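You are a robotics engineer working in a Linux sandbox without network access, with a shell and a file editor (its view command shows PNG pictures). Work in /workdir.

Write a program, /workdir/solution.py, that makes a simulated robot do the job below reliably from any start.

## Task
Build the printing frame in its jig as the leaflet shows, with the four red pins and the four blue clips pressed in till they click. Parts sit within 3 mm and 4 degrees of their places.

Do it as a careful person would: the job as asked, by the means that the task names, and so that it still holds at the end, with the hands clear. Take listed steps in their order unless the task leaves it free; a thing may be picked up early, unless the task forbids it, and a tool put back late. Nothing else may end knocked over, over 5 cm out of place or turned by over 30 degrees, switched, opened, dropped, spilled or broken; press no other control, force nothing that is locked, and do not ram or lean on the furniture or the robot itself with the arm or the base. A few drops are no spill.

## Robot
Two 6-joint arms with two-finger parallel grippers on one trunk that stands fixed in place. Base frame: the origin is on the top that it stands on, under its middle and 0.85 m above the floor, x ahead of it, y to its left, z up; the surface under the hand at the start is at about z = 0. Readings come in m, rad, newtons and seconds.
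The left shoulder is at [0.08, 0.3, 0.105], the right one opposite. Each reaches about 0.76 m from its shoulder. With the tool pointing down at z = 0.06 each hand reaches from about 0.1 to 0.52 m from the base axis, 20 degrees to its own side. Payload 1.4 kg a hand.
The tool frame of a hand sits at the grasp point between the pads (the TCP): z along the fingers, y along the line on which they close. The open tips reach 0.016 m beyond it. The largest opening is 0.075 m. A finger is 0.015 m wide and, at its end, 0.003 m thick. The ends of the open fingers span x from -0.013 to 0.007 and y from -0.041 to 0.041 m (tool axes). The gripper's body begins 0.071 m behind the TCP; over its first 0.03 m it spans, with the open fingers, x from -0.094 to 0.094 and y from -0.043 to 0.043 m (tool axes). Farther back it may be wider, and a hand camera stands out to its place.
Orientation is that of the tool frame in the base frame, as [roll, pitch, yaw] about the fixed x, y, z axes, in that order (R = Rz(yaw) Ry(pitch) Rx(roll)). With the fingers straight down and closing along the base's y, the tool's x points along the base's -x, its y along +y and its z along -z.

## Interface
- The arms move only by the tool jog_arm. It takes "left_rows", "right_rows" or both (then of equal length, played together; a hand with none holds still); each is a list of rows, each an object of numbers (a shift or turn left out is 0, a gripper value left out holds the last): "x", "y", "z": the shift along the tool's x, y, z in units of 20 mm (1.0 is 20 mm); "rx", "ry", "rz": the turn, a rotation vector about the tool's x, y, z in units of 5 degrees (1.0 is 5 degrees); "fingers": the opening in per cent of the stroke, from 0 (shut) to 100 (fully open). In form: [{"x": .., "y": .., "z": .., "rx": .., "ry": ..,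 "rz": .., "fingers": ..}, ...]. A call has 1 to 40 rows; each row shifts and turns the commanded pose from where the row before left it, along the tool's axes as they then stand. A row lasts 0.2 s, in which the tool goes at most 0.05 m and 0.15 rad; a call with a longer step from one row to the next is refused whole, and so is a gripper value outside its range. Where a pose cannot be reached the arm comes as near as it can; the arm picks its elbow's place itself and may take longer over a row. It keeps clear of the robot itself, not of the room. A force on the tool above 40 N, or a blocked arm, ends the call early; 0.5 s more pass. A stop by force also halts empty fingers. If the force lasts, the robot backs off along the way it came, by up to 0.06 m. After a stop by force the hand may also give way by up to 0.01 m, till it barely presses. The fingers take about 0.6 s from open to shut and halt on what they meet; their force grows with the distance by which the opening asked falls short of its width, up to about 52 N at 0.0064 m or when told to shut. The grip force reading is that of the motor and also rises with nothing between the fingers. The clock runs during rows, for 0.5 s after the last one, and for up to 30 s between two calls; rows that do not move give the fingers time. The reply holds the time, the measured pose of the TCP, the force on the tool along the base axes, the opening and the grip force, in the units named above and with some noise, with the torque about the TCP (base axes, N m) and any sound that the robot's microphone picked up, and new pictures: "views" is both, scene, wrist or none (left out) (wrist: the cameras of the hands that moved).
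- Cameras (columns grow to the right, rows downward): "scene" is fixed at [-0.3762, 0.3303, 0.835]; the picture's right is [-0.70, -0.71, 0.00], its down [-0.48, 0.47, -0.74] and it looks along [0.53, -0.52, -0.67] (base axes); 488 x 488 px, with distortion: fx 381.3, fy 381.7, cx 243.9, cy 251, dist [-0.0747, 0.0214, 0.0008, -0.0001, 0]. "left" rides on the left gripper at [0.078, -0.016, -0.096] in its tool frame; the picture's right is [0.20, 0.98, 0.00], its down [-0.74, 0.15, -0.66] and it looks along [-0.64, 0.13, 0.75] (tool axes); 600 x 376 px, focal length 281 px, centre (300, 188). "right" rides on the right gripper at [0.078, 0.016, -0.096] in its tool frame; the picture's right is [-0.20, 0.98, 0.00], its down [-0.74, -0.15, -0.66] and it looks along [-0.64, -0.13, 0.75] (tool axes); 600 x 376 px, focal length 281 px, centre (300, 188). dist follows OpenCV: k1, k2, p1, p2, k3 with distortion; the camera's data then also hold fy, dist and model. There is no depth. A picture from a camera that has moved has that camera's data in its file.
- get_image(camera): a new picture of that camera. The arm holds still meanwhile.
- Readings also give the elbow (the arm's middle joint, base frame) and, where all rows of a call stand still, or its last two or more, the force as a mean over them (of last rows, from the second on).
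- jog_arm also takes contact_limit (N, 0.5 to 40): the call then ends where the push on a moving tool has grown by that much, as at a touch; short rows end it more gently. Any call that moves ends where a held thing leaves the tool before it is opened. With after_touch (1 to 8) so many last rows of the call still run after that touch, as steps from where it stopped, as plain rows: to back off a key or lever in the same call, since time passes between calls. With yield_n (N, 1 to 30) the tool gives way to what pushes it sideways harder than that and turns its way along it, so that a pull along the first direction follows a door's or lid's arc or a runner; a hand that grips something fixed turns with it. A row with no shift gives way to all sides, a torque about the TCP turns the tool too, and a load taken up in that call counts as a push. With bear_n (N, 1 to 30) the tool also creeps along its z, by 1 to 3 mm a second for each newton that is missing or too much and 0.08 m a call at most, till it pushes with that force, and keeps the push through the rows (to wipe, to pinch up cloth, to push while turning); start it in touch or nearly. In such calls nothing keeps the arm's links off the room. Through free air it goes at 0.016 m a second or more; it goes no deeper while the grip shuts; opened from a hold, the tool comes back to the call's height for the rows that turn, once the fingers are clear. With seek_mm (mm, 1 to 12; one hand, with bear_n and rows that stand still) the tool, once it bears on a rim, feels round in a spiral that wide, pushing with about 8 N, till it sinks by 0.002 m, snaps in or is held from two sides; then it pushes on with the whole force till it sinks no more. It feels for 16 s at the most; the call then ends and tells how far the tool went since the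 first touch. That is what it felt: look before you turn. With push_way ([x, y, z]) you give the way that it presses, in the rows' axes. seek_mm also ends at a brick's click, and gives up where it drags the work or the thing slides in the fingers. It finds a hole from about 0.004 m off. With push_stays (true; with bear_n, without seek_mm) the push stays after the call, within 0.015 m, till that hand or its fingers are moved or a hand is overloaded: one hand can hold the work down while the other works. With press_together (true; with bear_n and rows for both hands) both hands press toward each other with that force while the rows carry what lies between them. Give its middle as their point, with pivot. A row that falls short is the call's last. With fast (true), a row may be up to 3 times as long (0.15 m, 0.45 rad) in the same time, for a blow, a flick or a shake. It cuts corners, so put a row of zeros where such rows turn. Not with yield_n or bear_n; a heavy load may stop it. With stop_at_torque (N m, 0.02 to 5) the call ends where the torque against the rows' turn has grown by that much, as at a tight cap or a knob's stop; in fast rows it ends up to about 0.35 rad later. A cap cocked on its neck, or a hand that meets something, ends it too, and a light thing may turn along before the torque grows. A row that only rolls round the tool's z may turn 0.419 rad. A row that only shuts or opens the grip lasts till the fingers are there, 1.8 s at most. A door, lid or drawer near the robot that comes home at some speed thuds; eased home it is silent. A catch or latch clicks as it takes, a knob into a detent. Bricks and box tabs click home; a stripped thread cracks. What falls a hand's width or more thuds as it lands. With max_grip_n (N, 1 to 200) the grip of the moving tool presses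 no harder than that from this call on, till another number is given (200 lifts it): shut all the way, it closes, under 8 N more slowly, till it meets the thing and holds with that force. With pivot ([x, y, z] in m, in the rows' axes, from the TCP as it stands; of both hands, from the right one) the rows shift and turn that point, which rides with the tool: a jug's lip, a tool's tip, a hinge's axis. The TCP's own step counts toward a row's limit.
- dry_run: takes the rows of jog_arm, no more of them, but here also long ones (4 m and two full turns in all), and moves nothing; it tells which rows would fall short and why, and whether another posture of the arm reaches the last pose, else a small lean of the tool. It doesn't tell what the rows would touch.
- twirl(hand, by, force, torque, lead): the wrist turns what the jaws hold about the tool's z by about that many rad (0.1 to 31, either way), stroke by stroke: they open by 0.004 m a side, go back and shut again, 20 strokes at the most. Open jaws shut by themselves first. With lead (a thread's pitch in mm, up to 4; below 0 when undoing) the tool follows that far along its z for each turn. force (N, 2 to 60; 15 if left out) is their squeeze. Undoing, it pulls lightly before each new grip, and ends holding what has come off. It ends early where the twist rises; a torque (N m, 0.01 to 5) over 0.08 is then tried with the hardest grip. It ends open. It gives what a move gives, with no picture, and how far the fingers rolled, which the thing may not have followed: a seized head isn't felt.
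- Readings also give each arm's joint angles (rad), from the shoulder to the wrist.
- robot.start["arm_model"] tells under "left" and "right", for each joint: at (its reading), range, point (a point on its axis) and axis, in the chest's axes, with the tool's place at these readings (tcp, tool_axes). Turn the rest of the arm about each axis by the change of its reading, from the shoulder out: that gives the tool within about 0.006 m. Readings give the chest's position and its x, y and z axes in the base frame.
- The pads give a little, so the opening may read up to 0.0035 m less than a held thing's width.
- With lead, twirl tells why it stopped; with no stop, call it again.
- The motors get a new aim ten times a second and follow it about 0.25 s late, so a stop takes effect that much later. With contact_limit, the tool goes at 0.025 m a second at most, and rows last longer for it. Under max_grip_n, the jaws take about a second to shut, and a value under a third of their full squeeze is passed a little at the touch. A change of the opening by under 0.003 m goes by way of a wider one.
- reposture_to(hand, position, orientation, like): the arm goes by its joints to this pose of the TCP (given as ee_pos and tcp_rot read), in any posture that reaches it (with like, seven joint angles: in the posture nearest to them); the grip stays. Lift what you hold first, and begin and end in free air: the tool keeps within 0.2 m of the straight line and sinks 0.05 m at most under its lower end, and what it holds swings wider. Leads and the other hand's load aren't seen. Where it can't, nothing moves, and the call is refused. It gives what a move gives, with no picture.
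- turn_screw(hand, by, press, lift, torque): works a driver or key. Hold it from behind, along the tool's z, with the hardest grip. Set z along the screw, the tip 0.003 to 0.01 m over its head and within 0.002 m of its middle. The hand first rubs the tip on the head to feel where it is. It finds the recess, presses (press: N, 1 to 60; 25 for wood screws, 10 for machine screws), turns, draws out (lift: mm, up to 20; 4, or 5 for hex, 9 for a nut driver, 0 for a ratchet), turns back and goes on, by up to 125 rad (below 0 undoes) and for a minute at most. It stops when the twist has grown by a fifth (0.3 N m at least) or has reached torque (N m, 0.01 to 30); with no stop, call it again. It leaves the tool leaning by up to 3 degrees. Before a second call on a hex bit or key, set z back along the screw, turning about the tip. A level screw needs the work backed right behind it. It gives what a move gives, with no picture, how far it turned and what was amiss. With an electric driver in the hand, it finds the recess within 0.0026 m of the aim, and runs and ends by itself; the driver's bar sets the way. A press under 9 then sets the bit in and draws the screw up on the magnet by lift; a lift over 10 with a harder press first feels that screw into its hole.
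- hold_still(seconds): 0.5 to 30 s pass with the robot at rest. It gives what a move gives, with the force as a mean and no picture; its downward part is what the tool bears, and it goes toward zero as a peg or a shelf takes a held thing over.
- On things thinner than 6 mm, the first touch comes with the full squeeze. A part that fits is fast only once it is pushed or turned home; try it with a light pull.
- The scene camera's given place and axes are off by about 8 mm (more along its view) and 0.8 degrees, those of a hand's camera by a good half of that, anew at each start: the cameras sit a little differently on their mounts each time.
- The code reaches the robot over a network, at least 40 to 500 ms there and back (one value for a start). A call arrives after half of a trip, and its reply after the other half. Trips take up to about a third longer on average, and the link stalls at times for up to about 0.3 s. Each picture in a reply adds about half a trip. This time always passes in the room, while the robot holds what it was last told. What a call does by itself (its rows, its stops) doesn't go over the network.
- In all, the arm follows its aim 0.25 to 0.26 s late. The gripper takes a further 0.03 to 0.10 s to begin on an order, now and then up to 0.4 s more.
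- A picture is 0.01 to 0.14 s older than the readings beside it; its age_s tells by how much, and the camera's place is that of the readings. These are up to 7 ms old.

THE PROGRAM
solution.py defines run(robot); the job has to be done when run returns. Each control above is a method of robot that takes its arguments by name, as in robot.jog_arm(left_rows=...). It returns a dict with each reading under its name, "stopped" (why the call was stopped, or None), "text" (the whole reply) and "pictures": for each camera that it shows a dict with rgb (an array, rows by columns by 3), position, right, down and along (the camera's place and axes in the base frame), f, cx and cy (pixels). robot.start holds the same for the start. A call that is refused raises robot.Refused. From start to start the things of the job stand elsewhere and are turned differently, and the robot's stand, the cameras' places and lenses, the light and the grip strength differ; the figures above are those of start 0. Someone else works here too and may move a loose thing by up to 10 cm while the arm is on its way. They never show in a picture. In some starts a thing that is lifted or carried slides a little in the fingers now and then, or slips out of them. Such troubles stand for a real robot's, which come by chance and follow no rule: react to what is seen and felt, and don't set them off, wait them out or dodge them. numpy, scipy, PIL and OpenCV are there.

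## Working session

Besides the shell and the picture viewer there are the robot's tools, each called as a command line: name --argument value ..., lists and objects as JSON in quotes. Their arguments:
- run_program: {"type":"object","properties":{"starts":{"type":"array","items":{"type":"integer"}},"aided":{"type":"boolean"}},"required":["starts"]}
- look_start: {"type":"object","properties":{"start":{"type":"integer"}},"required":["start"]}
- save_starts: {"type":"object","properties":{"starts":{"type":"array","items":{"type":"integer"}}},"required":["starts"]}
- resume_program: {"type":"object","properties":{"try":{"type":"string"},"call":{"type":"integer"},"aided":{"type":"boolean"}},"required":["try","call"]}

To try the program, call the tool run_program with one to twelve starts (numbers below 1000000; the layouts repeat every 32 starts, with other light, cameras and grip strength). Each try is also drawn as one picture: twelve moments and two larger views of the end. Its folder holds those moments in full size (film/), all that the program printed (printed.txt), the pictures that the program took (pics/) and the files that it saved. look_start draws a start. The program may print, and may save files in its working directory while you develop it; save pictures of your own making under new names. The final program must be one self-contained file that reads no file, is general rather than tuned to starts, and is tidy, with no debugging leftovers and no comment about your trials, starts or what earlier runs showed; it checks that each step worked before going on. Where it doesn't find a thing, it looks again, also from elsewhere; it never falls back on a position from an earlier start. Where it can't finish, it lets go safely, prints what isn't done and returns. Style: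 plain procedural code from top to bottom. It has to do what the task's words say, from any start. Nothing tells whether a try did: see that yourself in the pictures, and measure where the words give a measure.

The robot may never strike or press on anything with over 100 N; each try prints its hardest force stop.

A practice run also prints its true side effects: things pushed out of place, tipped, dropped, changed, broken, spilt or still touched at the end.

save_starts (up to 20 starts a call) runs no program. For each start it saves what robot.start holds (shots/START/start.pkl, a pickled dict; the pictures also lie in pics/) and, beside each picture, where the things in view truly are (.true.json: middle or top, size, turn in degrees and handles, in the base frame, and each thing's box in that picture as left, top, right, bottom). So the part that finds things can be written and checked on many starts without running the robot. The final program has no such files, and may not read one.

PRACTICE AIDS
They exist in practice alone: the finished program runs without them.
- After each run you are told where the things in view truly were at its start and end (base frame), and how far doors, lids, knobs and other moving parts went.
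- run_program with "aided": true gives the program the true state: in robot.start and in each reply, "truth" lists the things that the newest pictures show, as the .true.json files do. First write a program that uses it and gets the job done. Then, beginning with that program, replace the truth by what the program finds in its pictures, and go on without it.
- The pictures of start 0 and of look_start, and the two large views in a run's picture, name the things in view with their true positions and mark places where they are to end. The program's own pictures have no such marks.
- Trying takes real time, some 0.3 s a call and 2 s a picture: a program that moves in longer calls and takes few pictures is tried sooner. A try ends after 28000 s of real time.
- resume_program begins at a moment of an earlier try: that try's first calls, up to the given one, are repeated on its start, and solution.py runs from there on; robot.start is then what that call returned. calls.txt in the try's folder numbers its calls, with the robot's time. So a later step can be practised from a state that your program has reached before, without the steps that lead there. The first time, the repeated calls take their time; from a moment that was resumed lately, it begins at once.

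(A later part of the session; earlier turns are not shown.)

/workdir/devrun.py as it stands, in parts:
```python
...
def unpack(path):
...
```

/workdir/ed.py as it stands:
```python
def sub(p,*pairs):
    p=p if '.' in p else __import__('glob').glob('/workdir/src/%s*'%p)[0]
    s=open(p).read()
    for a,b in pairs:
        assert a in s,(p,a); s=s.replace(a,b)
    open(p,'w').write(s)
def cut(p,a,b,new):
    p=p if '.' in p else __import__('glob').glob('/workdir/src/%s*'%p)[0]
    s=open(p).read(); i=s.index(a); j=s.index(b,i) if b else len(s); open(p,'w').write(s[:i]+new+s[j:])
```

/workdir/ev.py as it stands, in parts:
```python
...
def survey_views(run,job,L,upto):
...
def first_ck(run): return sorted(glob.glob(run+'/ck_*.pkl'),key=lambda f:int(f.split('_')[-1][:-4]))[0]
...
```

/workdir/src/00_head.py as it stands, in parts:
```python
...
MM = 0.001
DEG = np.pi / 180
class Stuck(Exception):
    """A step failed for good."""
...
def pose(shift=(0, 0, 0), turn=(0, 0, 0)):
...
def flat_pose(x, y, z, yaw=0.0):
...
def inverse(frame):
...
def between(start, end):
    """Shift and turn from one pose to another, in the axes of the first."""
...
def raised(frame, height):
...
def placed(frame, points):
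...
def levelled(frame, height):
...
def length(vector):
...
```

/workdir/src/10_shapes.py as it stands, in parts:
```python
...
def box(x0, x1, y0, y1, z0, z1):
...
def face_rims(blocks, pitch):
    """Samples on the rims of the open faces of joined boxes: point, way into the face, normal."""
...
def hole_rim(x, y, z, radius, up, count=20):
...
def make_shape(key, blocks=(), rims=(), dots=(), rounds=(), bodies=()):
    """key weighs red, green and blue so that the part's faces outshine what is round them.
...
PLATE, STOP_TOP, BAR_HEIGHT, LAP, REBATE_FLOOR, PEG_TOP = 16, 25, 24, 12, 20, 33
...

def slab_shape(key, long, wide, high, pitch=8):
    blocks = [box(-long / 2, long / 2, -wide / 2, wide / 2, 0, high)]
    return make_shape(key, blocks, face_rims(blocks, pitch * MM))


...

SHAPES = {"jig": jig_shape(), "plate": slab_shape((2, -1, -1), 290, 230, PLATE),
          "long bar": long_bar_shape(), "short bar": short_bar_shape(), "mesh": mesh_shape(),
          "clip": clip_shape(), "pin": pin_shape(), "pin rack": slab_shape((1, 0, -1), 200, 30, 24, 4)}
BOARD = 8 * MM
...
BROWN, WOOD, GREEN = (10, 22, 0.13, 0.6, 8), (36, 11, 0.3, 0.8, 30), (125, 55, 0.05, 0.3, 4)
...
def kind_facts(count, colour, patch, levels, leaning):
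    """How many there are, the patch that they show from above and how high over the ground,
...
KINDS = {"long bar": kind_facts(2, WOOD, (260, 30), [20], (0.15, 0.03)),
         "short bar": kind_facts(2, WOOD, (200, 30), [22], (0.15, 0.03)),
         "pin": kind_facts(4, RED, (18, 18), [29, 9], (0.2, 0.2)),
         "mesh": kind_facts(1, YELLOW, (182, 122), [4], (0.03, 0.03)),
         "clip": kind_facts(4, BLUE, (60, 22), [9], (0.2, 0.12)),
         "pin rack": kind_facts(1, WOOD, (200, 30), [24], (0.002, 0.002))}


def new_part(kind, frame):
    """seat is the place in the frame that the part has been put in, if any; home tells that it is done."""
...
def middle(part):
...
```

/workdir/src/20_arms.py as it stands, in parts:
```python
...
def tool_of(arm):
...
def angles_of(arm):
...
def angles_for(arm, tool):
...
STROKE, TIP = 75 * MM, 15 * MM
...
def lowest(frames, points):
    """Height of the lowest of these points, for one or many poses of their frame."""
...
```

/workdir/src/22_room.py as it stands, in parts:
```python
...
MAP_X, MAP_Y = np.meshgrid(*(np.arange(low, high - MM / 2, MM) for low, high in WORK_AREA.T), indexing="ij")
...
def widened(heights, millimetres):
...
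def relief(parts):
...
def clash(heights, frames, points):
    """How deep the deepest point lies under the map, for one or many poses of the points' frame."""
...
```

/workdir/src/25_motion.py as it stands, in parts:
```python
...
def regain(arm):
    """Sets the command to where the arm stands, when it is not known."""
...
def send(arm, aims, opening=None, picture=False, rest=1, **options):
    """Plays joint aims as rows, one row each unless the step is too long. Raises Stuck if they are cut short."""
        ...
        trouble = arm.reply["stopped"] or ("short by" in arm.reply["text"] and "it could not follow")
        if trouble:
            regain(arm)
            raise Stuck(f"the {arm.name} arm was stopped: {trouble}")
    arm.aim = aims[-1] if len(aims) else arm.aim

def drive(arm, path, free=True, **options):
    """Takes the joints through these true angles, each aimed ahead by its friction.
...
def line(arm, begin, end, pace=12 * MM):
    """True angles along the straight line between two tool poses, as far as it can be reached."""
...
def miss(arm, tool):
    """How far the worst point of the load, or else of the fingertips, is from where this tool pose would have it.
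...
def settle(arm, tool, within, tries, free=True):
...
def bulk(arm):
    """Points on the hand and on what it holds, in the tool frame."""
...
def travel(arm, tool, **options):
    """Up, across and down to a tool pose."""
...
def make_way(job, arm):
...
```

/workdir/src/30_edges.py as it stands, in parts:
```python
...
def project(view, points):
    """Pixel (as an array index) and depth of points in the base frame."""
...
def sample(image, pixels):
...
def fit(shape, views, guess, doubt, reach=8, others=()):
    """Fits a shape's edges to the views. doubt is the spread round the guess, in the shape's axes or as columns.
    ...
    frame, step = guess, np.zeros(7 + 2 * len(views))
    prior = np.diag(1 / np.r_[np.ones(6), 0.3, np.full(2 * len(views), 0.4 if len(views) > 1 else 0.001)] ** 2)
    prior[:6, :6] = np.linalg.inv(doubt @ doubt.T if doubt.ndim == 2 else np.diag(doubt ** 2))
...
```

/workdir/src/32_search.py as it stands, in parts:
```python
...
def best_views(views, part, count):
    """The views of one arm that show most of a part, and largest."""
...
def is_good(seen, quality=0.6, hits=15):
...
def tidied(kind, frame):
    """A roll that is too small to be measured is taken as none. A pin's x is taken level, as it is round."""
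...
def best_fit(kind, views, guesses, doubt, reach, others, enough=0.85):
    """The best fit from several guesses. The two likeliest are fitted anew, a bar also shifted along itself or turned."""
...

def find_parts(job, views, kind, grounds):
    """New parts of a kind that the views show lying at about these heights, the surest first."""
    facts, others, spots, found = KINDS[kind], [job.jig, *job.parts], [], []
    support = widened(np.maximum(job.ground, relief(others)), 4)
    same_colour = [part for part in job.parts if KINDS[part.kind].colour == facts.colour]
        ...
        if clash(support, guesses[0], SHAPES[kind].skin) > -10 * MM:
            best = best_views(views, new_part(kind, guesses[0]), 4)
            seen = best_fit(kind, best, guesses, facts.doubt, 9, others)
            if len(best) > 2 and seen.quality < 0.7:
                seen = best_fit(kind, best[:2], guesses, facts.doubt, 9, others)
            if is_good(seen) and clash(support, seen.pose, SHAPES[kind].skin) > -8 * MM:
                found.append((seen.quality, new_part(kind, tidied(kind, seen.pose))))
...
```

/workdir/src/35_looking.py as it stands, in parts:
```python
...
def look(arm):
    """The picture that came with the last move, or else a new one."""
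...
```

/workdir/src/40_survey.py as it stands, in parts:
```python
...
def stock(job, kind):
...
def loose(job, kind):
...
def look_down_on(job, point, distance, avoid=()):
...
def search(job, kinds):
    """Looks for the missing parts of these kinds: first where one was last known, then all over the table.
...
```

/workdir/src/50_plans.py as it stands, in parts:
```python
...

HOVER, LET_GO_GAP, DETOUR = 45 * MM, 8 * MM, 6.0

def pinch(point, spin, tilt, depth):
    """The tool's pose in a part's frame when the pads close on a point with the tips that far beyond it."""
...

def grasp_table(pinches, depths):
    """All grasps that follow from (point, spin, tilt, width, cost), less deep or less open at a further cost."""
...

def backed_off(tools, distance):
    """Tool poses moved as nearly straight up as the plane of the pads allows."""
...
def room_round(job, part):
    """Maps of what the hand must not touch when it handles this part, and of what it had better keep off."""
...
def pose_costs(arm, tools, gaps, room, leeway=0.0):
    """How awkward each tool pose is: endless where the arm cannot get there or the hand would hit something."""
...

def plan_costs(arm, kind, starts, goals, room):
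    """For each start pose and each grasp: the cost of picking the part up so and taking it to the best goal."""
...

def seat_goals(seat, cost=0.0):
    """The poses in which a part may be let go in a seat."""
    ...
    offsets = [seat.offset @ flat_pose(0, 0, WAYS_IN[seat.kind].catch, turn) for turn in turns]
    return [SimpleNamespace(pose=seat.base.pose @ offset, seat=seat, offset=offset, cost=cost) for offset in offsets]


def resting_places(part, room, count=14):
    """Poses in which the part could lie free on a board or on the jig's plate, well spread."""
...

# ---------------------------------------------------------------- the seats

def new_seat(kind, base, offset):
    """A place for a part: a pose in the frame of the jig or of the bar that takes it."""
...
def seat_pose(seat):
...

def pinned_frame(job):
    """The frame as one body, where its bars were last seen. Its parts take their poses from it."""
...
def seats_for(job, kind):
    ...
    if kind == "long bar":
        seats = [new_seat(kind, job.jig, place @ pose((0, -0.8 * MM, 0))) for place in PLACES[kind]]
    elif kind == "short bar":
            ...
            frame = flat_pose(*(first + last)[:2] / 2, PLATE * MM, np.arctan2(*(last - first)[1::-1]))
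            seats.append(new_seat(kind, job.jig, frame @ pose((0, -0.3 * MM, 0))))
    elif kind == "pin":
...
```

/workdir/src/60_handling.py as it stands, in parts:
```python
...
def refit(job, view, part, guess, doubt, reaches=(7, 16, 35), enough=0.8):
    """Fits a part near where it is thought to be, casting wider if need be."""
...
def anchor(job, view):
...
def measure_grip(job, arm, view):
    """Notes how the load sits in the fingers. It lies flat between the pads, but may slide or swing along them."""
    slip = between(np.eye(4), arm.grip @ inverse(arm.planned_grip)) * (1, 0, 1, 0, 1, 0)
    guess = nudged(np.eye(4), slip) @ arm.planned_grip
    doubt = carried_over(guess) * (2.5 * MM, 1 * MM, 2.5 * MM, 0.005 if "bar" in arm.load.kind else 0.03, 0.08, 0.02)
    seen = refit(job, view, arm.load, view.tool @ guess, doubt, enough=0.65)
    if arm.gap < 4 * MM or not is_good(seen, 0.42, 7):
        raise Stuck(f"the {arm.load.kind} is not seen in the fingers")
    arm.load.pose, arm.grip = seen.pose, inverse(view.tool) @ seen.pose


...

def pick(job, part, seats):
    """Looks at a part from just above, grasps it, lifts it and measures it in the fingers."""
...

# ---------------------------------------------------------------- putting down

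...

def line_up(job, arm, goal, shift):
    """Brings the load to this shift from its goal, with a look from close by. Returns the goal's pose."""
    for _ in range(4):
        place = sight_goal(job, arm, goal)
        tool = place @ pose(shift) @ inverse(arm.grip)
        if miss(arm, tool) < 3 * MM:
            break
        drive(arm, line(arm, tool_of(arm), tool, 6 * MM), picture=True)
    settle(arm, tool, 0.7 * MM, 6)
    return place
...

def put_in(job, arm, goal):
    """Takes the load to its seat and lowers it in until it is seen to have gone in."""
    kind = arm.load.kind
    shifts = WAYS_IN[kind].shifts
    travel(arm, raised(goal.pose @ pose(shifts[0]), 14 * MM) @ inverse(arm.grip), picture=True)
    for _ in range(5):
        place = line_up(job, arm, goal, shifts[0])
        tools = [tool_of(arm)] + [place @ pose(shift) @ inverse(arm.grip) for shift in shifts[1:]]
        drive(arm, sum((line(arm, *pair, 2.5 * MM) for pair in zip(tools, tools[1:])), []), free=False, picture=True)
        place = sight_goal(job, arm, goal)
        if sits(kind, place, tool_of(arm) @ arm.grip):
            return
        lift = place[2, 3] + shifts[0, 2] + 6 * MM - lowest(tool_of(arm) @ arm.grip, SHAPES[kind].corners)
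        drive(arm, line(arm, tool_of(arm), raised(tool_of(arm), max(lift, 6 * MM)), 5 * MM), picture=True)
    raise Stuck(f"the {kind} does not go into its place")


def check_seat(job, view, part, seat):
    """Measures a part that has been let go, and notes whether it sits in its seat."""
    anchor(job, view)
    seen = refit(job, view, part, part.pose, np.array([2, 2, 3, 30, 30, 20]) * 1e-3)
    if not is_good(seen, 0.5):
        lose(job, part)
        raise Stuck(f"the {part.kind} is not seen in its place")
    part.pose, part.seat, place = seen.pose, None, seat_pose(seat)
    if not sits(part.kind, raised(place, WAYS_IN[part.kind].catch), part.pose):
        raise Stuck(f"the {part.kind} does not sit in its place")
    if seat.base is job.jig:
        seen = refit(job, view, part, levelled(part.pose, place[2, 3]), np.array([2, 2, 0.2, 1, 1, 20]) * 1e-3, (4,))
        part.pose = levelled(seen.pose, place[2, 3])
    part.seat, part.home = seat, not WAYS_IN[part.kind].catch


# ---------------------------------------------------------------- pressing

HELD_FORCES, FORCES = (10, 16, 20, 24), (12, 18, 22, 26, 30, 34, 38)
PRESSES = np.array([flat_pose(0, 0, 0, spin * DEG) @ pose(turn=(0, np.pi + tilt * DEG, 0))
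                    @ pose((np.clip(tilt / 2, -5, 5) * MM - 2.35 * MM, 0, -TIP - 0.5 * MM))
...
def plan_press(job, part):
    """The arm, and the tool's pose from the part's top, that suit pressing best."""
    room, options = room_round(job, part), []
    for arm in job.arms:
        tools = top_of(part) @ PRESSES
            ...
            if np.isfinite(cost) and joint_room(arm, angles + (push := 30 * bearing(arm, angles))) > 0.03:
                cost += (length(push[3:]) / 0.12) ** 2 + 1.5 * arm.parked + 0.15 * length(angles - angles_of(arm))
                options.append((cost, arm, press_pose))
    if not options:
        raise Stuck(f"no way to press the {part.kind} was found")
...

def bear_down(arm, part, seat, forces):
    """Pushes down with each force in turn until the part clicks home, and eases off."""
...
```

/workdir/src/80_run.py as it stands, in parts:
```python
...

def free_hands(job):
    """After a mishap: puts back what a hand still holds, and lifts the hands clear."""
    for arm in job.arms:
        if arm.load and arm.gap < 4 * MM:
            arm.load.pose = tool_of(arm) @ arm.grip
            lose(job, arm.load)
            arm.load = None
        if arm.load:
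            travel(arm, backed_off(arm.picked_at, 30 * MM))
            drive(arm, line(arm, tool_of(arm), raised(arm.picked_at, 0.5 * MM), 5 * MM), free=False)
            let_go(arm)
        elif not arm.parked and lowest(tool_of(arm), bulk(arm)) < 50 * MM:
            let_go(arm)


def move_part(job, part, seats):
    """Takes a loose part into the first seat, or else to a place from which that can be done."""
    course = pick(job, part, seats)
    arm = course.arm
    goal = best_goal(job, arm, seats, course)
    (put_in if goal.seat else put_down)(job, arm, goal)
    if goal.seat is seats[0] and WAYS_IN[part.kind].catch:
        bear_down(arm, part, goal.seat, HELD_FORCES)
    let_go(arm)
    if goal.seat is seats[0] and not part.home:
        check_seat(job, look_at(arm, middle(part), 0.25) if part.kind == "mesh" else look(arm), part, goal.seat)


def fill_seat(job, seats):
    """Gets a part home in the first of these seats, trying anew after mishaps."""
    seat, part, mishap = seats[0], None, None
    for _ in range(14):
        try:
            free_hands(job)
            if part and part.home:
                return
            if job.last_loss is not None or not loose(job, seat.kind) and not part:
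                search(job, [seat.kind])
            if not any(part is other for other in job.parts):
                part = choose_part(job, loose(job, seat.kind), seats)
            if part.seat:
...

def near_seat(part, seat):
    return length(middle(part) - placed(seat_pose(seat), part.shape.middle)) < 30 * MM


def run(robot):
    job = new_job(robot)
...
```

View /workdir/v/a.png

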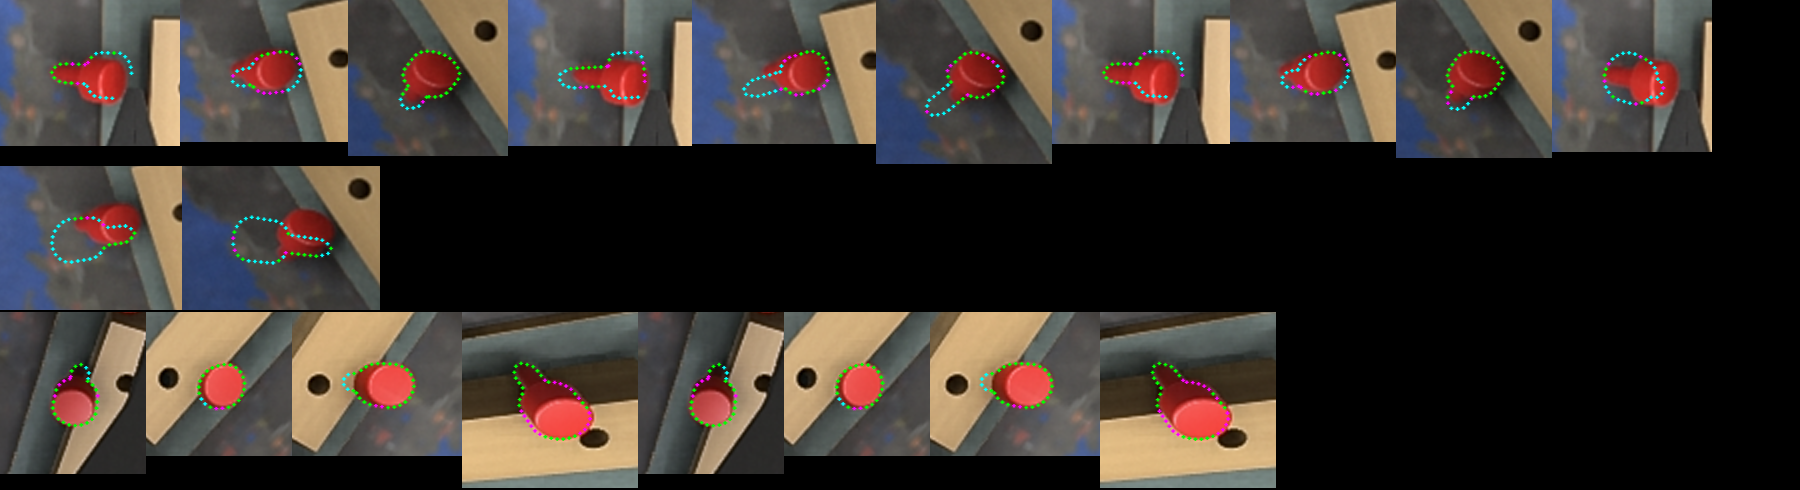

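```bash
cd /workdir; export OMP_NUM_THREADS=1; python3 - <<'E'
from ed import *
sub('30',('0.4 if len(views) > 1 else 0.001','1.5 if len(views) > 1 else 0.001'))
sub('32',('support = widened(np.maximum(job.ground, relief(others)), 4)','support = widened(np.maximum(relief(others), BOARD), 4)'),
('seen.pose, SHAPES[kind].skin) > -8 * MM','seen.pose, SHAPES[kind].skin) > -7 * MM'))
E
(timeout 560 python3 ev.py redo runs/013_start35 runs/013_start45 runs/013_start49 runs/013_start54 runs/013_start61 runs/016_start1 > o1.txt 2>&1 &  timeout 560 python3 ev.py redo runs/023_start0 runs/023_start12 runs/023_start2 runs/023_start3 runs/016_start12 > o2.txt 2>&1; wait); cat o1.txt o2.txt | grep -v "OFF mesh\|   off\|^   -\?[0-9]\|views" | grep -v "OFF pin.*tilt 0/0"
```

```text
013_start35
   OFF pin [0.219 0.219] e 7 2 -1 yaw 0 tilt 91/91
   OFF pin [0.531 0.129] e 17 -8 -1 yaw 0 tilt 57/0
   OFF pin [0.178 0.258] e 9 3 4 yaw 0 tilt 177/180
013_start45
   MISS short bar [ 0.415 -0.355] t0
   OFF pin [0.245 0.219] e -2 6 -0 yaw 0 tilt 52/53
   EXTRA short bar [0.3034 0.1334 0.0241]
   NO RACK
013_start49
013_start54
013_start61
016_start1
   EXTRA clip [ 0.4522 -0.4327  0.0123]
023_start0
023_start12
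023_start2
023_start3
   OFF pin [0.219 0.219] e 8 4 1 yaw 0 tilt 91/91
   OFF pin [0.178 0.258] e 8 3 2 yaw 0 tilt 179/180
016_start12
```

```bash
cd /workdir; export OMP_NUM_THREADS=1; cat > t17.py <<'E'
from ev import *
run='runs/023_start0'; ck=first_ck(run); job,_=unpack(ck); L=load(run); V=survey_views(run,job,L,int(ck.split('_')[-1][:-4]))
r=stock(job,'pin rack')[0]; ims=[]
for v in best_views(V,r,3):
    s=fit(r.shape,[v],r.pose,np.array([3e-3,3e-3,1e-3,.002,.002,.05]))
    g=np.stack(np.meshgrid(np.arange(-110,110,.25),np.arange(-20,20,.25),[24]),-1)[:,:,0]*MM
    im=sample(v.rgb,project(v,placed(s.pose,g))[0]); ims.append(np.uint8(np.clip(im[...,::-1],0,255)))
    m=np.uint8(im[...,0]<.55*np.median(im[50:110,60:-60,0])); n,l,st_,c=cv2.connectedComponentsWithStats(m)
    print(s.quality,[(round(x/4-110,1),round(y/4-20,1),round(np.sqrt(a[4]/np.pi)/4,1)) for a,(x,y) in zip(st_,c) if 300<a[4]<2000])
E
python3 t17.py
```

```text
0.9669539634815393 [(np.float64(-75.2), np.float64(-0.0), np.float64(4.3)), (np.float64(-25.2), np.float64(0.0), np.float64(4.4))]
1.0 [(np.float64(-24.3), np.float64(-0.1), np.float64(4.2)), (np.float64(25.3), np.float64(-0.0), np.float64(4.2)), (np.float64(75.0), np.float64(-0.1), np.float64(4.2))]
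0.9692562531596716 [(np.float64(-7.0), np.float64(-18.3), np.float64(3.5)), (np.float64(75.0), np.float64(-0.0), np.float64(4.3)), (np.float64(-25.0), np.float64(-0.1), np.float64(4.1)), (np.float64(25.0), np.float64(-0.0), np.float64(4.2)), (np.float64(-40.3), np.float64(17.6), np.float64(4.3))]
```

```bash
cd /workdir; export OMP_NUM_THREADS=1; python3 - <<'E'
from ed import *
sub('10',('''def slab_shape(key, long, wide, high, pitch=8):
    blocks = [box(-long / 2, long / 2, -wide / 2, wide / 2, 0, high)]
    return make_shape(key, blocks, face_rims(blocks, pitch * MM))
''','''def plate_shape():
    blocks = [box(-145, 145, -115, 115, 0, PLATE)]
    return make_shape((2, -1, -1), blocks, face_rims(blocks, 8 * MM))


def rack_shape():
    blocks = [box(-100, 100, -15, 15, 0, 24)]
    holes = [rim for x in (-75, -25, 25, 75) for rim in hole_rim(x, 0, 24, 4.4, 1, 12)]
    return make_shape((1, 0, -1), blocks, face_rims(blocks, 4 * MM) + holes)
'''),
('"plate": slab_shape((2, -1, -1), 290, 230, PLATE),\n          "long bar"','"plate": plate_shape(), "pin rack": rack_shape(),\n          "long bar"'),
(', "pin rack": slab_shape((1, 0, -1), 200, 30, 24, 4)}','}'),
(''',
         "pin rack": kind_facts(1, WOOD, (200, 30), [24], (0.002, 0.002))}''','}'),
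('''         "short bar": kind_facts(2''','''         "pin rack": kind_facts(1, WOOD, (200, 30), [24], (0.002, 0.002)),
         "short bar": kind_facts(2'''))
sub('32',('''            best = best_views(views, new_part(kind, guesses[0]), 4)
            seen = best_fit(kind, best, guesses, facts.doubt, 9, others)
            if len(best) > 2 and seen.quality < 0.7:
                seen = best_fit(kind, best[:2], guesses, facts.doubt, 9, others)
            if is_good(seen) and''','''            seen = locate(kind, best_views(views, new_part(kind, guesses[0]), 4), guesses, others)
            if seen and is_good(seen) and'''),
('def find_parts(','''def locate(kind, views, guesses, others):
    """The best fit to all the views, begun from each of the first few alone."""
    fits, doubt = [], KINDS[kind].doubt
    for view in views[:3]:
        fits.append(fit(SHAPES[kind], views, best_fit(kind, [view], guesses, doubt, 9, others).pose, doubt, 9, others))
        if fits[-1].quality > 0.8:
            break
    return max(fits, key=lambda seen: seen.quality, default=None)


def find_parts('''))
E
(timeout 560 python3 ev.py redo runs/013_start35 runs/013_start45 runs/013_start49 runs/013_start54 runs/013_start61 runs/016_start1 > o1.txt 2>&1 &  timeout 560 python3 ev.py redo runs/023_start0 runs/023_start12 runs/023_start2 runs/023_start3 runs/016_start12 > o2.txt 2>&1; wait); cat o1.txt o2.txt | grep -v "OFF mesh\|   off\|^   -\?[0-9]" | grep -v "OFF pin.*tilt 0/0"
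```

```text
41 views 22s
013_start35
   OFF pin [0.219 0.219] e 7 2 -1 yaw 0 tilt 91/91
   OFF pin [0.178 0.258] e 7 2 -0 yaw 0 tilt 179/180
37 views 24s
013_start45
   OFF pin [0.245 0.219] e -2 5 -0 yaw 0 tilt 51/53
35 views 21s
013_start49
39 views 31s
013_start54
36 views 36s
013_start61
40 views 43s
016_start1
   EXTRA clip [ 0.4521 -0.4327  0.0123]
38 views 24s
023_start0
40 views 23s
023_start12
45 views 29s
023_start2
42 views 37s
023_start3
   OFF pin [0.219 0.219] e 8 4 1 yaw 0 tilt 91/91
   OFF pin [0.178 0.258] e 8 3 2 yaw 0 tilt 179/180
40 views 39s
016_start12
```

```bash
cd /workdir; export OMP_NUM_THREADS=1; python3 - <<'E'
from ed import *
cut('50','def grasp_table','def backed_off','''def grasp_table(pinches, depths, tilts, skews=(0,)):
    """All grasps that follow from (point, spin, width, cost), less deep or less open at a further cost.

    A skewed grasp comes down across the part, which the closing fingers then turn into the pose that is held.
    """
    rows = []
    for (point, spin, width, cost), tilt, skew, depth, extra in itertools.product(pinches, tilts, skews, depths, (16, 8)):
        opening = (width + 14 * abs(np.sin(skew * DEG))) / np.cos(skew * DEG) + extra
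        if opening < STROKE / MM + 2:
            rows.append((pinch(point, spin + skew, tilt, depth), pinch(point, spin, tilt, depth), width * MM,
                         min(opening * MM, STROKE), cost + abs(skew) / 15 + 0.8 * (depth < max(depths)) + 0.6 * (extra < 16)))
    return SimpleNamespace(**dict(zip(("pose", "held", "width", "opening", "cost"), map(np.array, zip(*rows)))))


def either_way(*angles):
    return sorted({sign * angle for angle in angles for sign in (1, -1)}, key=abs)


def bar_pinches(places, best):
    return [((x * side, 0, 12), spin, 30, abs(x - best) / 20) for x in places for spin, side in ((0, -1), (180, 1))]


def clip_pinches(places):
    return ([((x, 0, 5), spin, 22, abs(x) / 18) for x in places for spin in (0, 180)]
            + [((0, 0, 5), spin, 60, 1.5) for spin in (90, 270)])


# For each kind: the usual grasps, and those for a part that none of these can take.
TILTS, STEEP_TILTS = either_way(0, 10, 20, 28, 35), either_way(0, 15, 28, 35, 41, 49, 57)
MESH_PINCHES = [((x, 0, 10), spin, 12, 0) for x in (97, -97) for spin in (90, -90)]
PIN_PINCHES = [((0, 0, 27.5), spin, 18, 0) for spin in range(0, 360, 30)]
GRASPS = {
    "long bar": [grasp_table(bar_pinches(either_way(0, 22, 45), 0), (6, 2), TILTS),
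                 grasp_table(bar_pinches(either_way(0, 30, 60), 0), (6, 2), STEEP_TILTS, either_way(0, 12, 25))],
    "short bar": [grasp_table(bar_pinches((44, 20, 0, -25), 44), (6, 2), TILTS),
                  grasp_table(bar_pinches(either_way(0, 30, 60), 0), (6, 2), STEEP_TILTS, either_way(0, 12, 25))],
    "mesh": [grasp_table(MESH_PINCHES, (4, 2), TILTS), grasp_table(MESH_PINCHES, (4, 2), STEEP_TILTS, either_way(0, 12))],
    "clip": [grasp_table(clip_pinches([0]), (3, 1), TILTS),
             grasp_table(clip_pinches(either_way(0, 18)), (3, 1), STEEP_TILTS, either_way(0, 10, 22, 34, 45, 55))],
    "pin": [grasp_table(PIN_PINCHES, (4.5, 2.5), TILTS + either_way(*range(40, 155, 5))),
            grasp_table(PIN_PINCHES[3::6], (4.5, 2.5), either_way(*range(0, 181, 10)), either_way(10, 20, 30))]}
SAME_TURNED = {"long bar": 1, "short bar": 1, "mesh": 2, "clip": 2, "pin": 18}


def way_in(steps, leeway, depth, catch=0):
    """The steps (x, y, z, pitch) from its goal through which a part goes in, how far off and how high
    it may then be, and how far above its seat it rests until it is pressed."""
    return SimpleNamespace(steps=[pose(np.multiply(step[:3], MM), (0, step[3] * DEG, 0)) for step in steps],
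                           leeway=leeway * MM, depth=depth * MM, catch=catch * MM)


# A short bar dips one end between the long bars, slides up to that one, and then lowers the other end.
WAYS_IN = {"long bar": way_in([(0, 0, 13, 0), (0, 0, -3, 0)], 2.8, 5),
           "short bar": way_in([(3, -2, 17, -3.5), (3, -2, 9, -3.5), (-2.5, -2, 9, -3.5), (-2.5, -2, 3, 0),
                                (0, 0, 2, 0), (0, 0, -1.5, 0)], 2.5, 5),
           "pin": way_in([(0, 0, 17.5, 0), (0, 0, -3, 0)], 4, 6, catch=8.5),
           "mesh": way_in([(0, 0, 7.5, 0), (0, 0, -2, 0)], 2.2, 2.2),
           "clip": way_in([(0, 0, 11, 0), (0, 0, -2, 0)], 2.2, 4.5, catch=2)}


''')
cut('50','def plan_costs','def seat_goals','''def plan_costs(arm, grasps, starts, goals, room):
    """For each start pose and each grasp: the cost of picking the part up so and taking it to the best goal."""
    costs = pose_costs(arm, starts[:, None] @ grasps.pose, grasps.opening, room) + grasps.cost
    usable = np.isfinite(costs).any(0)
    ends = np.array([goal.pose for goal in goals])[:, None] @ grasps.held[usable]
    placing = pose_costs(arm, ends, grasps.width[usable] + LET_GO_GAP, room)
    costs[:, usable] += np.min([row * (1.5 if goal.seat else 0.5) + goal.cost for row, goal in zip(placing, goals)], 0)
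    return costs


''')
sub('50',('def seat_goals(seat, cost=0.0):','def seat_goals(seat):'),('offset=offset, cost=cost)','offset=offset, cost=0.0)'))
cut('50','def resting_places','# ---------------------------------------------------------------- the seats','''def resting_places(job, part, room, count=12):
    """Poses in which the part could lie free and flat near the jig: where it is now, and elsewhere well spread."""
    low, high = -widened(-room.ground, 24), widened(room.ground, 24)
    taken = widened(relief([other for other in job.parts if other is not part]), 24) > 0
    near = (MAP_X > 0.1) & (MAP_X < job.jig.pose[0, 3] + 0.2) & (np.abs(MAP_Y - job.jig.pose[1, 3]) < 0.42)
    flat = ((high - low < MM) & (high < (PLATE + 1) * MM) & near & ~taken)[::15, ::15]
    places = np.column_stack([values[::15, ::15][flat] for values in (MAP_X, MAP_Y, high)])
    lying = pose(turn=(np.pi / 2 * (part.kind == "pin"), 0, 0)) @ pose(-part.shape.middle)
    lying = raised(lying, -lowest(lying, part.shape.corners))
    frames = np.array([pose(place) for place in places]).reshape(-1, 1, 4, 4) @ [
        flat_pose(0, 0, 0, turn * DEG) @ lying for turn in range(0, 360, 15)]
    free = clash(widened(room.ground, 5), frames, part.shape.skin[::3]) < 0.5 * MM
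    chosen, worth = [], free.mean(1) * (1 - length(places - middle(part)))
    for _ in range(min(count, len(places))):
        chosen.append(worth.argmax())
        worth = np.minimum(worth, 6 * length(places - places[chosen[-1]]))
    return frames[chosen][free[chosen]]


def station_goals(job, part, seat, room):
    """Places to put a part down on the way, from which another grasp or the other arm gets it into its seat.
    A pin that stands on its head is let go leaning, so that it falls on its side."""
    rests = resting_places(job, part, room)
    if not len(rests):
        return []
    onward = np.min([plan_costs(arm, GRASPS[part.kind][0], rests, seat_goals(seat), room).min(1) for arm in job.arms], 0)
    if part.kind == "pin" and part.pose[2, 2] < -0.5:
        rests = raised(rests @ pose(turn=(18 * DEG, 0, 0)), 9 * MM)
    return [SimpleNamespace(pose=rest, seat=None, cost=DETOUR + min(cost, 30)) for rest, cost in zip(rests, onward)]


def best_grasp(arms, part, grasps, goals, room):
    """The cost, arm and grasp that are best for taking a part to one of the goals. Failures shuffle the choice."""
    costs = np.array([plan_costs(arm, grasps, part.pose[None], goals, room)[0] for arm in arms])
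    costs += min(part.failures, 3) * np.random.default_rng(part.failures).random(len(grasps.cost))
    which, number = np.unravel_index(costs.argmin(), costs.shape)
    return costs.min(), arms[which], SimpleNamespace(**{key: values[number] for key, values in vars(grasps).items()})


def choose_part(job, parts, seats):
    """The loose part that suits the first seat best, given that the others are needed for the other seats."""
    if not parts:
        raise Stuck(f"no loose {seats[0].kind} was found")
    rooms = [room_round(job, part) for part in parts]
    costs = np.array([[best_grasp(job.arms, part, GRASPS[part.kind][0], seat_goals(seat), room)[0]
                       for part, room in zip(parts, rooms)] for seat in seats[:len(parts)]])
    costs = np.minimum(costs, 25)
    costs[0] += [4 * part.failures - 50 * near_seat(part, seats[0]) for part in parts]
    return parts[linear_sum_assignment(costs)[1][0]]


def plan(job, part, seat, arms):
    """The arm, grasp and goals for taking a part into a seat, by way of a station if that is better."""
    room, goals = room_round(job, part), seat_goals(seat)
    usual, unusual = GRASPS[part.kind]
    cost, arm, grasp = best_grasp(arms, part, usual, goals, room)
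    if cost > DETOUR + 3:
        goals += station_goals(job, part, seat, room)
        cost, arm, grasp = best_grasp(arms, part, usual, goals, room)
    if cost > 3 * DETOUR:
        cost, arm, grasp = min((cost, arm, grasp), best_grasp(arms, part, unusual, goals, room), key=lambda best: best[0])
    if not np.isfinite(cost):
        raise Stuck(f"no way to grasp the {part.kind} was found")
    return SimpleNamespace(arm=arm, grasp=grasp, goals=goals, room=room, cost=cost)


def best_goal(job, arm, seat, course):
    """The best goal for the part as it really sits in the fingers."""
    def costs(goals):
        tools = np.array([goal.pose for goal in goals]) @ inverse(arm.grip)
        placing = pose_costs(arm, tools, arm.gap + LET_GO_GAP, course.room, 2.5 * MM)
        placing += 0.02 * length(np.nan_to_num(angles_for(arm, tools) - angles_of(arm)))
        return [cost * (1.5 if goal.seat else 0.5) + goal.cost for cost, goal in zip(placing, goals)]
    goals = course.goals
    if min(costs(goals)) > course.cost + DETOUR:
        goals = seat_goals(seat) + station_goals(job, arm.load, seat, course.room)
    if not np.isfinite(min(costs(goals))):
        raise Stuck(f"the {arm.load.kind} cannot be set down as it is held")
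    return goals[np.argmin(costs(goals))]


''')
sub('50',('new_seat(kind, job.jig, place @ pose((0, -0.8 * MM, 0)))','new_seat(kind, job.jig, place)'),
('            seats.append(new_seat(kind, job.jig, frame @ pose((0, -0.3 * MM, 0))))','            seats.append(new_seat(kind, job.jig, frame))'),
('def pinned_frame','''def near_seat(part, seat):
    return length(middle(part) - placed(seat_pose(seat), part.shape.middle)) < 25 * MM


def pinned_frame'''))

# ---- handling
sub('60',('''    """Notes how the load sits in the fingers. It lies flat between the pads, but may slide or swing along them."""
''','''    """Notes how the load sits in the fingers. It lies flat between the pads, but may slide or swing along them."""
    if arm.gap < EMPTY_GAP:
        raise Stuck(f"the {arm.load.kind} has slipped out of the fingers")
'''),
('''    if arm.gap < 4 * MM or not is_good(seen, 0.42, 7):
        raise Stuck(f"the {arm.load.kind} is not seen in the fingers")
    arm.load.pose, arm.grip = seen.pose, inverse(view.tool) @ seen.pose
''','''    if is_good(seen, 0.42, 7):
        arm.grip = inverse(view.tool) @ seen.pose
    arm.load.pose = view.tool @ arm.grip
'''))
sub('50',('HOVER, LET_GO_GAP, DETOUR = 45 * MM, 8 * MM, 6.0','HOVER, LET_GO_GAP, EMPTY_GAP, DETOUR = 45 * MM, 8 * MM, 4 * MM, 6.0'))
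cut('60','def pick(','# ---------------------------------------------------------------- putting down','''def pick(job, part, seat):
    """Looks at a part from just above, grasps it, lifts it and measures it in the fingers."""
    course = plan(job, part, seat, job.arms)
    arm = course.arm
    make_way(job, arm)
    for _ in range(3):
        travel(arm, backed_off(part.pose @ course.grasp.pose, HOVER), opening=course.grasp.opening, picture=True)
        seen = refit(job, look(arm), part, part.pose, np.r_[3 * MM, 3 * MM, 2 * MM, 0.6 * KINDS[part.kind].doubt[3:]])
        if not is_good(seen):
            lose(job, part)
            raise Stuck(f"the {part.kind} is no longer where it was")
        part.pose = tidied(part.kind, seen.pose)
        course = plan(job, part, seat, [arm])
        tool = part.pose @ course.grasp.pose
        if miss(arm, backed_off(tool, HOVER)) < 12 * MM:
            break
    else:
        travel(arm, backed_off(tool, HOVER))
    higher, above = backed_off(tool, 32 * MM), backed_off(tool, 18 * MM)
    drive(arm, line(arm, tool_of(arm), higher) + line(arm, higher, above), opening=course.grasp.opening)
    settle(arm, above, 1.2 * MM, 3)
    drive(arm, line(arm, tool_of(arm), tool, 5 * MM), free=False)
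    settle(arm, tool, 1.2 * MM, 2, free=False)
    send(arm, [], opening=0)
    if abs(arm.gap - course.grasp.width) > 5 * MM:
        raise Stuck(f"the fingers missed the {part.kind}")
    arm.load, arm.picked_at, arm.planned_grip = part, tool_of(arm), inverse(course.grasp.held)
    arm.grip, part.seat = inverse(tool_of(arm)) @ tool @ arm.planned_grip, None
    drive(arm, line(arm, tool_of(arm), backed_off(tool, 35 * MM), 6 * MM), picture=True)
    measure_grip(job, arm, look(arm))
    return course


''')
sub('60',('''def line_up(job, arm, goal, shift):
    """Brings the load to this shift from its goal,''','''def line_up(job, arm, goal, step):
    """Brings the load to this step from its goal,'''),('place @ pose(shift) @ inverse(arm.grip)\n        if miss','place @ step @ inverse(arm.grip)\n        if miss'),
('settle(arm, tool, 0.7 * MM, 6)','settle(arm, tool, 0.7 * MM, 8)'))
cut('60','def put_in','# ---------------------------------------------------------------- pressing','''def put_in(job, arm, goal):
    """Takes the load to its seat and lowers it until it is seen to have gone in.
    Each further try allows for the last one's miss, and aims a little elsewhere."""
    kind, allowance = arm.load.kind, np.zeros(2)
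    way = WAYS_IN[kind]
    travel(arm, raised(goal.pose @ way.steps[0], 14 * MM) @ inverse(arm.grip), picture=True)
    for attempt in range(8):
        aside = flat_pose(*allowance + 0.2 * MM * attempt * np.array([np.cos(2.4 * attempt), np.sin(2.4 * attempt)]), 0)
        place = line_up(job, arm, goal, aside @ way.steps[0])
        tools = [tool_of(arm)] + [place @ aside @ step @ inverse(arm.grip) for step in way.steps[1:]]
        with contextlib.suppress(Stuck):
            drive(arm, sum((line(arm, *pair, 2.5 * MM) for pair in zip(tools, tools[1:])), []), free=False, picture=True)
        place = sight_goal(job, arm, goal)
        held = tool_of(arm) @ arm.grip
        if sits(kind, place, held):
            return
        allowance = np.clip(allowance - 0.4 * between(place, held)[:2], -1.5 * MM, 1.5 * MM)
        lift = (place @ way.steps[0])[2, 3] + 6 * MM - lowest(held, SHAPES[kind].corners)
        drive(arm, line(arm, tool_of(arm), raised(tool_of(arm), max(lift, 6 * MM)), 4 * MM), picture=True)
    raise Stuck(f"the {kind} does not go into its place")


def check_seat(job, view, part, seat):
    """Measures a part that has been let go, and notes whether it sits in its seat."""
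    anchor(job, view)
    seen = refit(job, view, part, part.pose, np.array([2, 2, 3, 30, 30, 20]) * 1e-3)
    part.seat, place = None, seat_pose(seat)
    if is_good(seen, 0.5):
        part.pose = seen.pose
        if sits(part.kind, raised(place, WAYS_IN[part.kind].catch), part.pose):
            part.seat, part.home = seat, not WAYS_IN[part.kind].catch
    if part.seat and seat.base is job.jig:
        seen = refit(job, view, part, levelled(part.pose, place[2, 3]), np.array([2, 2, 0.2, 1, 1, 20]) * 1e-3, (4,))
        part.pose = levelled(seen.pose, place[2, 3])


''')
cut('60','def bear_down',None,'''def has_clicked(job):
    """Whether there has been one more click than there are parts known to be pressed home."""
    pressed = [part for part in job.parts if part.home and WAYS_IN[part.kind].catch]
    return sum(arm.clicks for arm in job.arms) > len(pressed)


def bear_down(job, arm, forces):
    """Pushes down with each force in turn until there is a click, and eases off."""
    touching, per_newton = arm.aim, bearing(arm, angles_of(arm))
    with contextlib.suppress(Stuck):
        for force in forces:
            if not has_clicked(job):
                send(arm, list(np.linspace(arm.aim, touching + force * per_newton, 3)[1:]), rest=2)
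        send(arm, list(np.linspace(arm.aim, touching + 3 * per_newton, 5)[1:]))


def press(job, part):
    """Presses a part with the shut fingertips. If it stays high without a click, it has to be put in anew."""
    arm, press_pose = plan_press(job, part)
    make_way(job, arm)
    travel(arm, raised(top_of(part) @ press_pose, 16 * MM), opening=0, picture=True)
    tool = anchor(job, look(arm)) @ top_of(part) @ press_pose
    settle(arm, raised(tool, 6 * MM), 1.2 * MM, 4)
    drive(arm, line(arm, tool_of(arm), raised(tool, -3 * MM), 3 * MM), free=False)
    bear_down(job, arm, FORCES)
    drive(arm, line(arm, tool_of(arm), raised(tool, HOVER), 6 * MM), free=False, picture=not has_clicked(job))
    if not has_clicked(job):
        seat = part.seat
        check_seat(job, look(arm), part, seat)
        if middle(part)[2] - placed(seat_pose(seat), part.shape.middle)[2] > 5 * MM:
            part.seat = None
        raise Stuck(f"the {part.kind} did not click")
''')
sub('60',('1.5 * arm.parked + 0.15 * length(angles - angles_of(arm))\n','1.5 * arm.parked + 0.15 * length(angles - angles_of(arm))\n                cost += min(part.failures, 2) * shuffle.random()\n'),
('    room, options = room_round(job, part), []\n','    room, options, shuffle = room_round(job, part), [], np.random.default_rng(part.failures)\n'))
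cut('80','def free_hands','def run(','''def free_hands(job):
    """After a mishap: puts back what a hand still holds, and lifts the hands clear."""
    for arm in job.arms:
        if arm.load:
            send(arm, [], opening=0)
        if arm.load and arm.gap < EMPTY_GAP:
            arm.load.pose = tool_of(arm) @ arm.grip
            lose(job, arm.load)
            arm.load = None
        if arm.load:
            travel(arm, backed_off(arm.picked_at, 30 * MM))
            drive(arm, line(arm, tool_of(arm), raised(arm.picked_at, 0.5 * MM), 5 * MM), free=False)
            let_go(arm)
        elif not arm.parked and lowest(tool_of(arm), bulk(arm)) < 50 * MM:
            let_go(arm)


def move_part(job, part, seat):
    """Takes a loose part into its seat, or else to a place from which that can be done."""
    course = pick(job, part, seat)
    arm = course.arm
    goal = best_goal(job, arm, seat, course)
    (put_in if goal.seat else put_down)(job, arm, goal)
    upright = tool_of(arm)[2, 2] < -np.cos(23 * DEG) and abs(course.grasp.held[0, 3]) < 8 * MM
    if goal.seat and WAYS_IN[part.kind].catch and upright:
        bear_down(job, arm, HELD_FORCES)
    let_go(arm)
    if goal.seat and part.kind != "mesh" and not has_clicked(job):
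        check_seat(job, look(arm), part, seat)


def fill_seat(job, seats):
    """Gets a part home in the first of these seats, trying anew after mishaps."""
    seat, part, mishap = seats[0], None, None
    for _ in range(16):
        try:
            free_hands(job)
            if part and near_seat(part, seat) and has_clicked(job):
                part.pose, part.seat, part.home = seat_pose(seat), seat, True
            if not any(part is other for other in job.parts):
                if job.last_loss is not None or not loose(job, seat.kind):
                    search(job, [seat.kind])
                part = choose_part(job, loose(job, seat.kind), seats)
            if near_seat(part, seat) and not part.seat:
                check_seat(job, look_down_on(job, middle(part), 0.13 + part.shape.size), part, seat)
            if part.home:
                return
            if part.seat:
                press(job, part)
            else:
                move_part(job, part, seat)
        except (Stuck, job.arms[0].robot.Refused) as trouble:
            mishap = trouble
            if part:
                part.failures += 1
                part = part if part.seat or near_seat(part, seat) else None
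    raise Stuck(mishap or f"the {seat.kind} does not stay in its place")


''')
sub('25',('''        if trouble:
            regain(arm)
            raise''','''        if trouble:
            regain(arm)
        if arm.reply["stopped"] or trouble and len(aims):
            raise'''))
E
grep -n "trouble" src/25*
```

```text
72:        trouble = arm.reply["stopped"] or ("short by" in arm.reply["text"] and "it could not follow")
73:        if trouble:
75:        if arm.reply["stopped"] or trouble and len(aims):
76:            raise Stuck(f"the {arm.name} arm was stopped: {trouble}")
```

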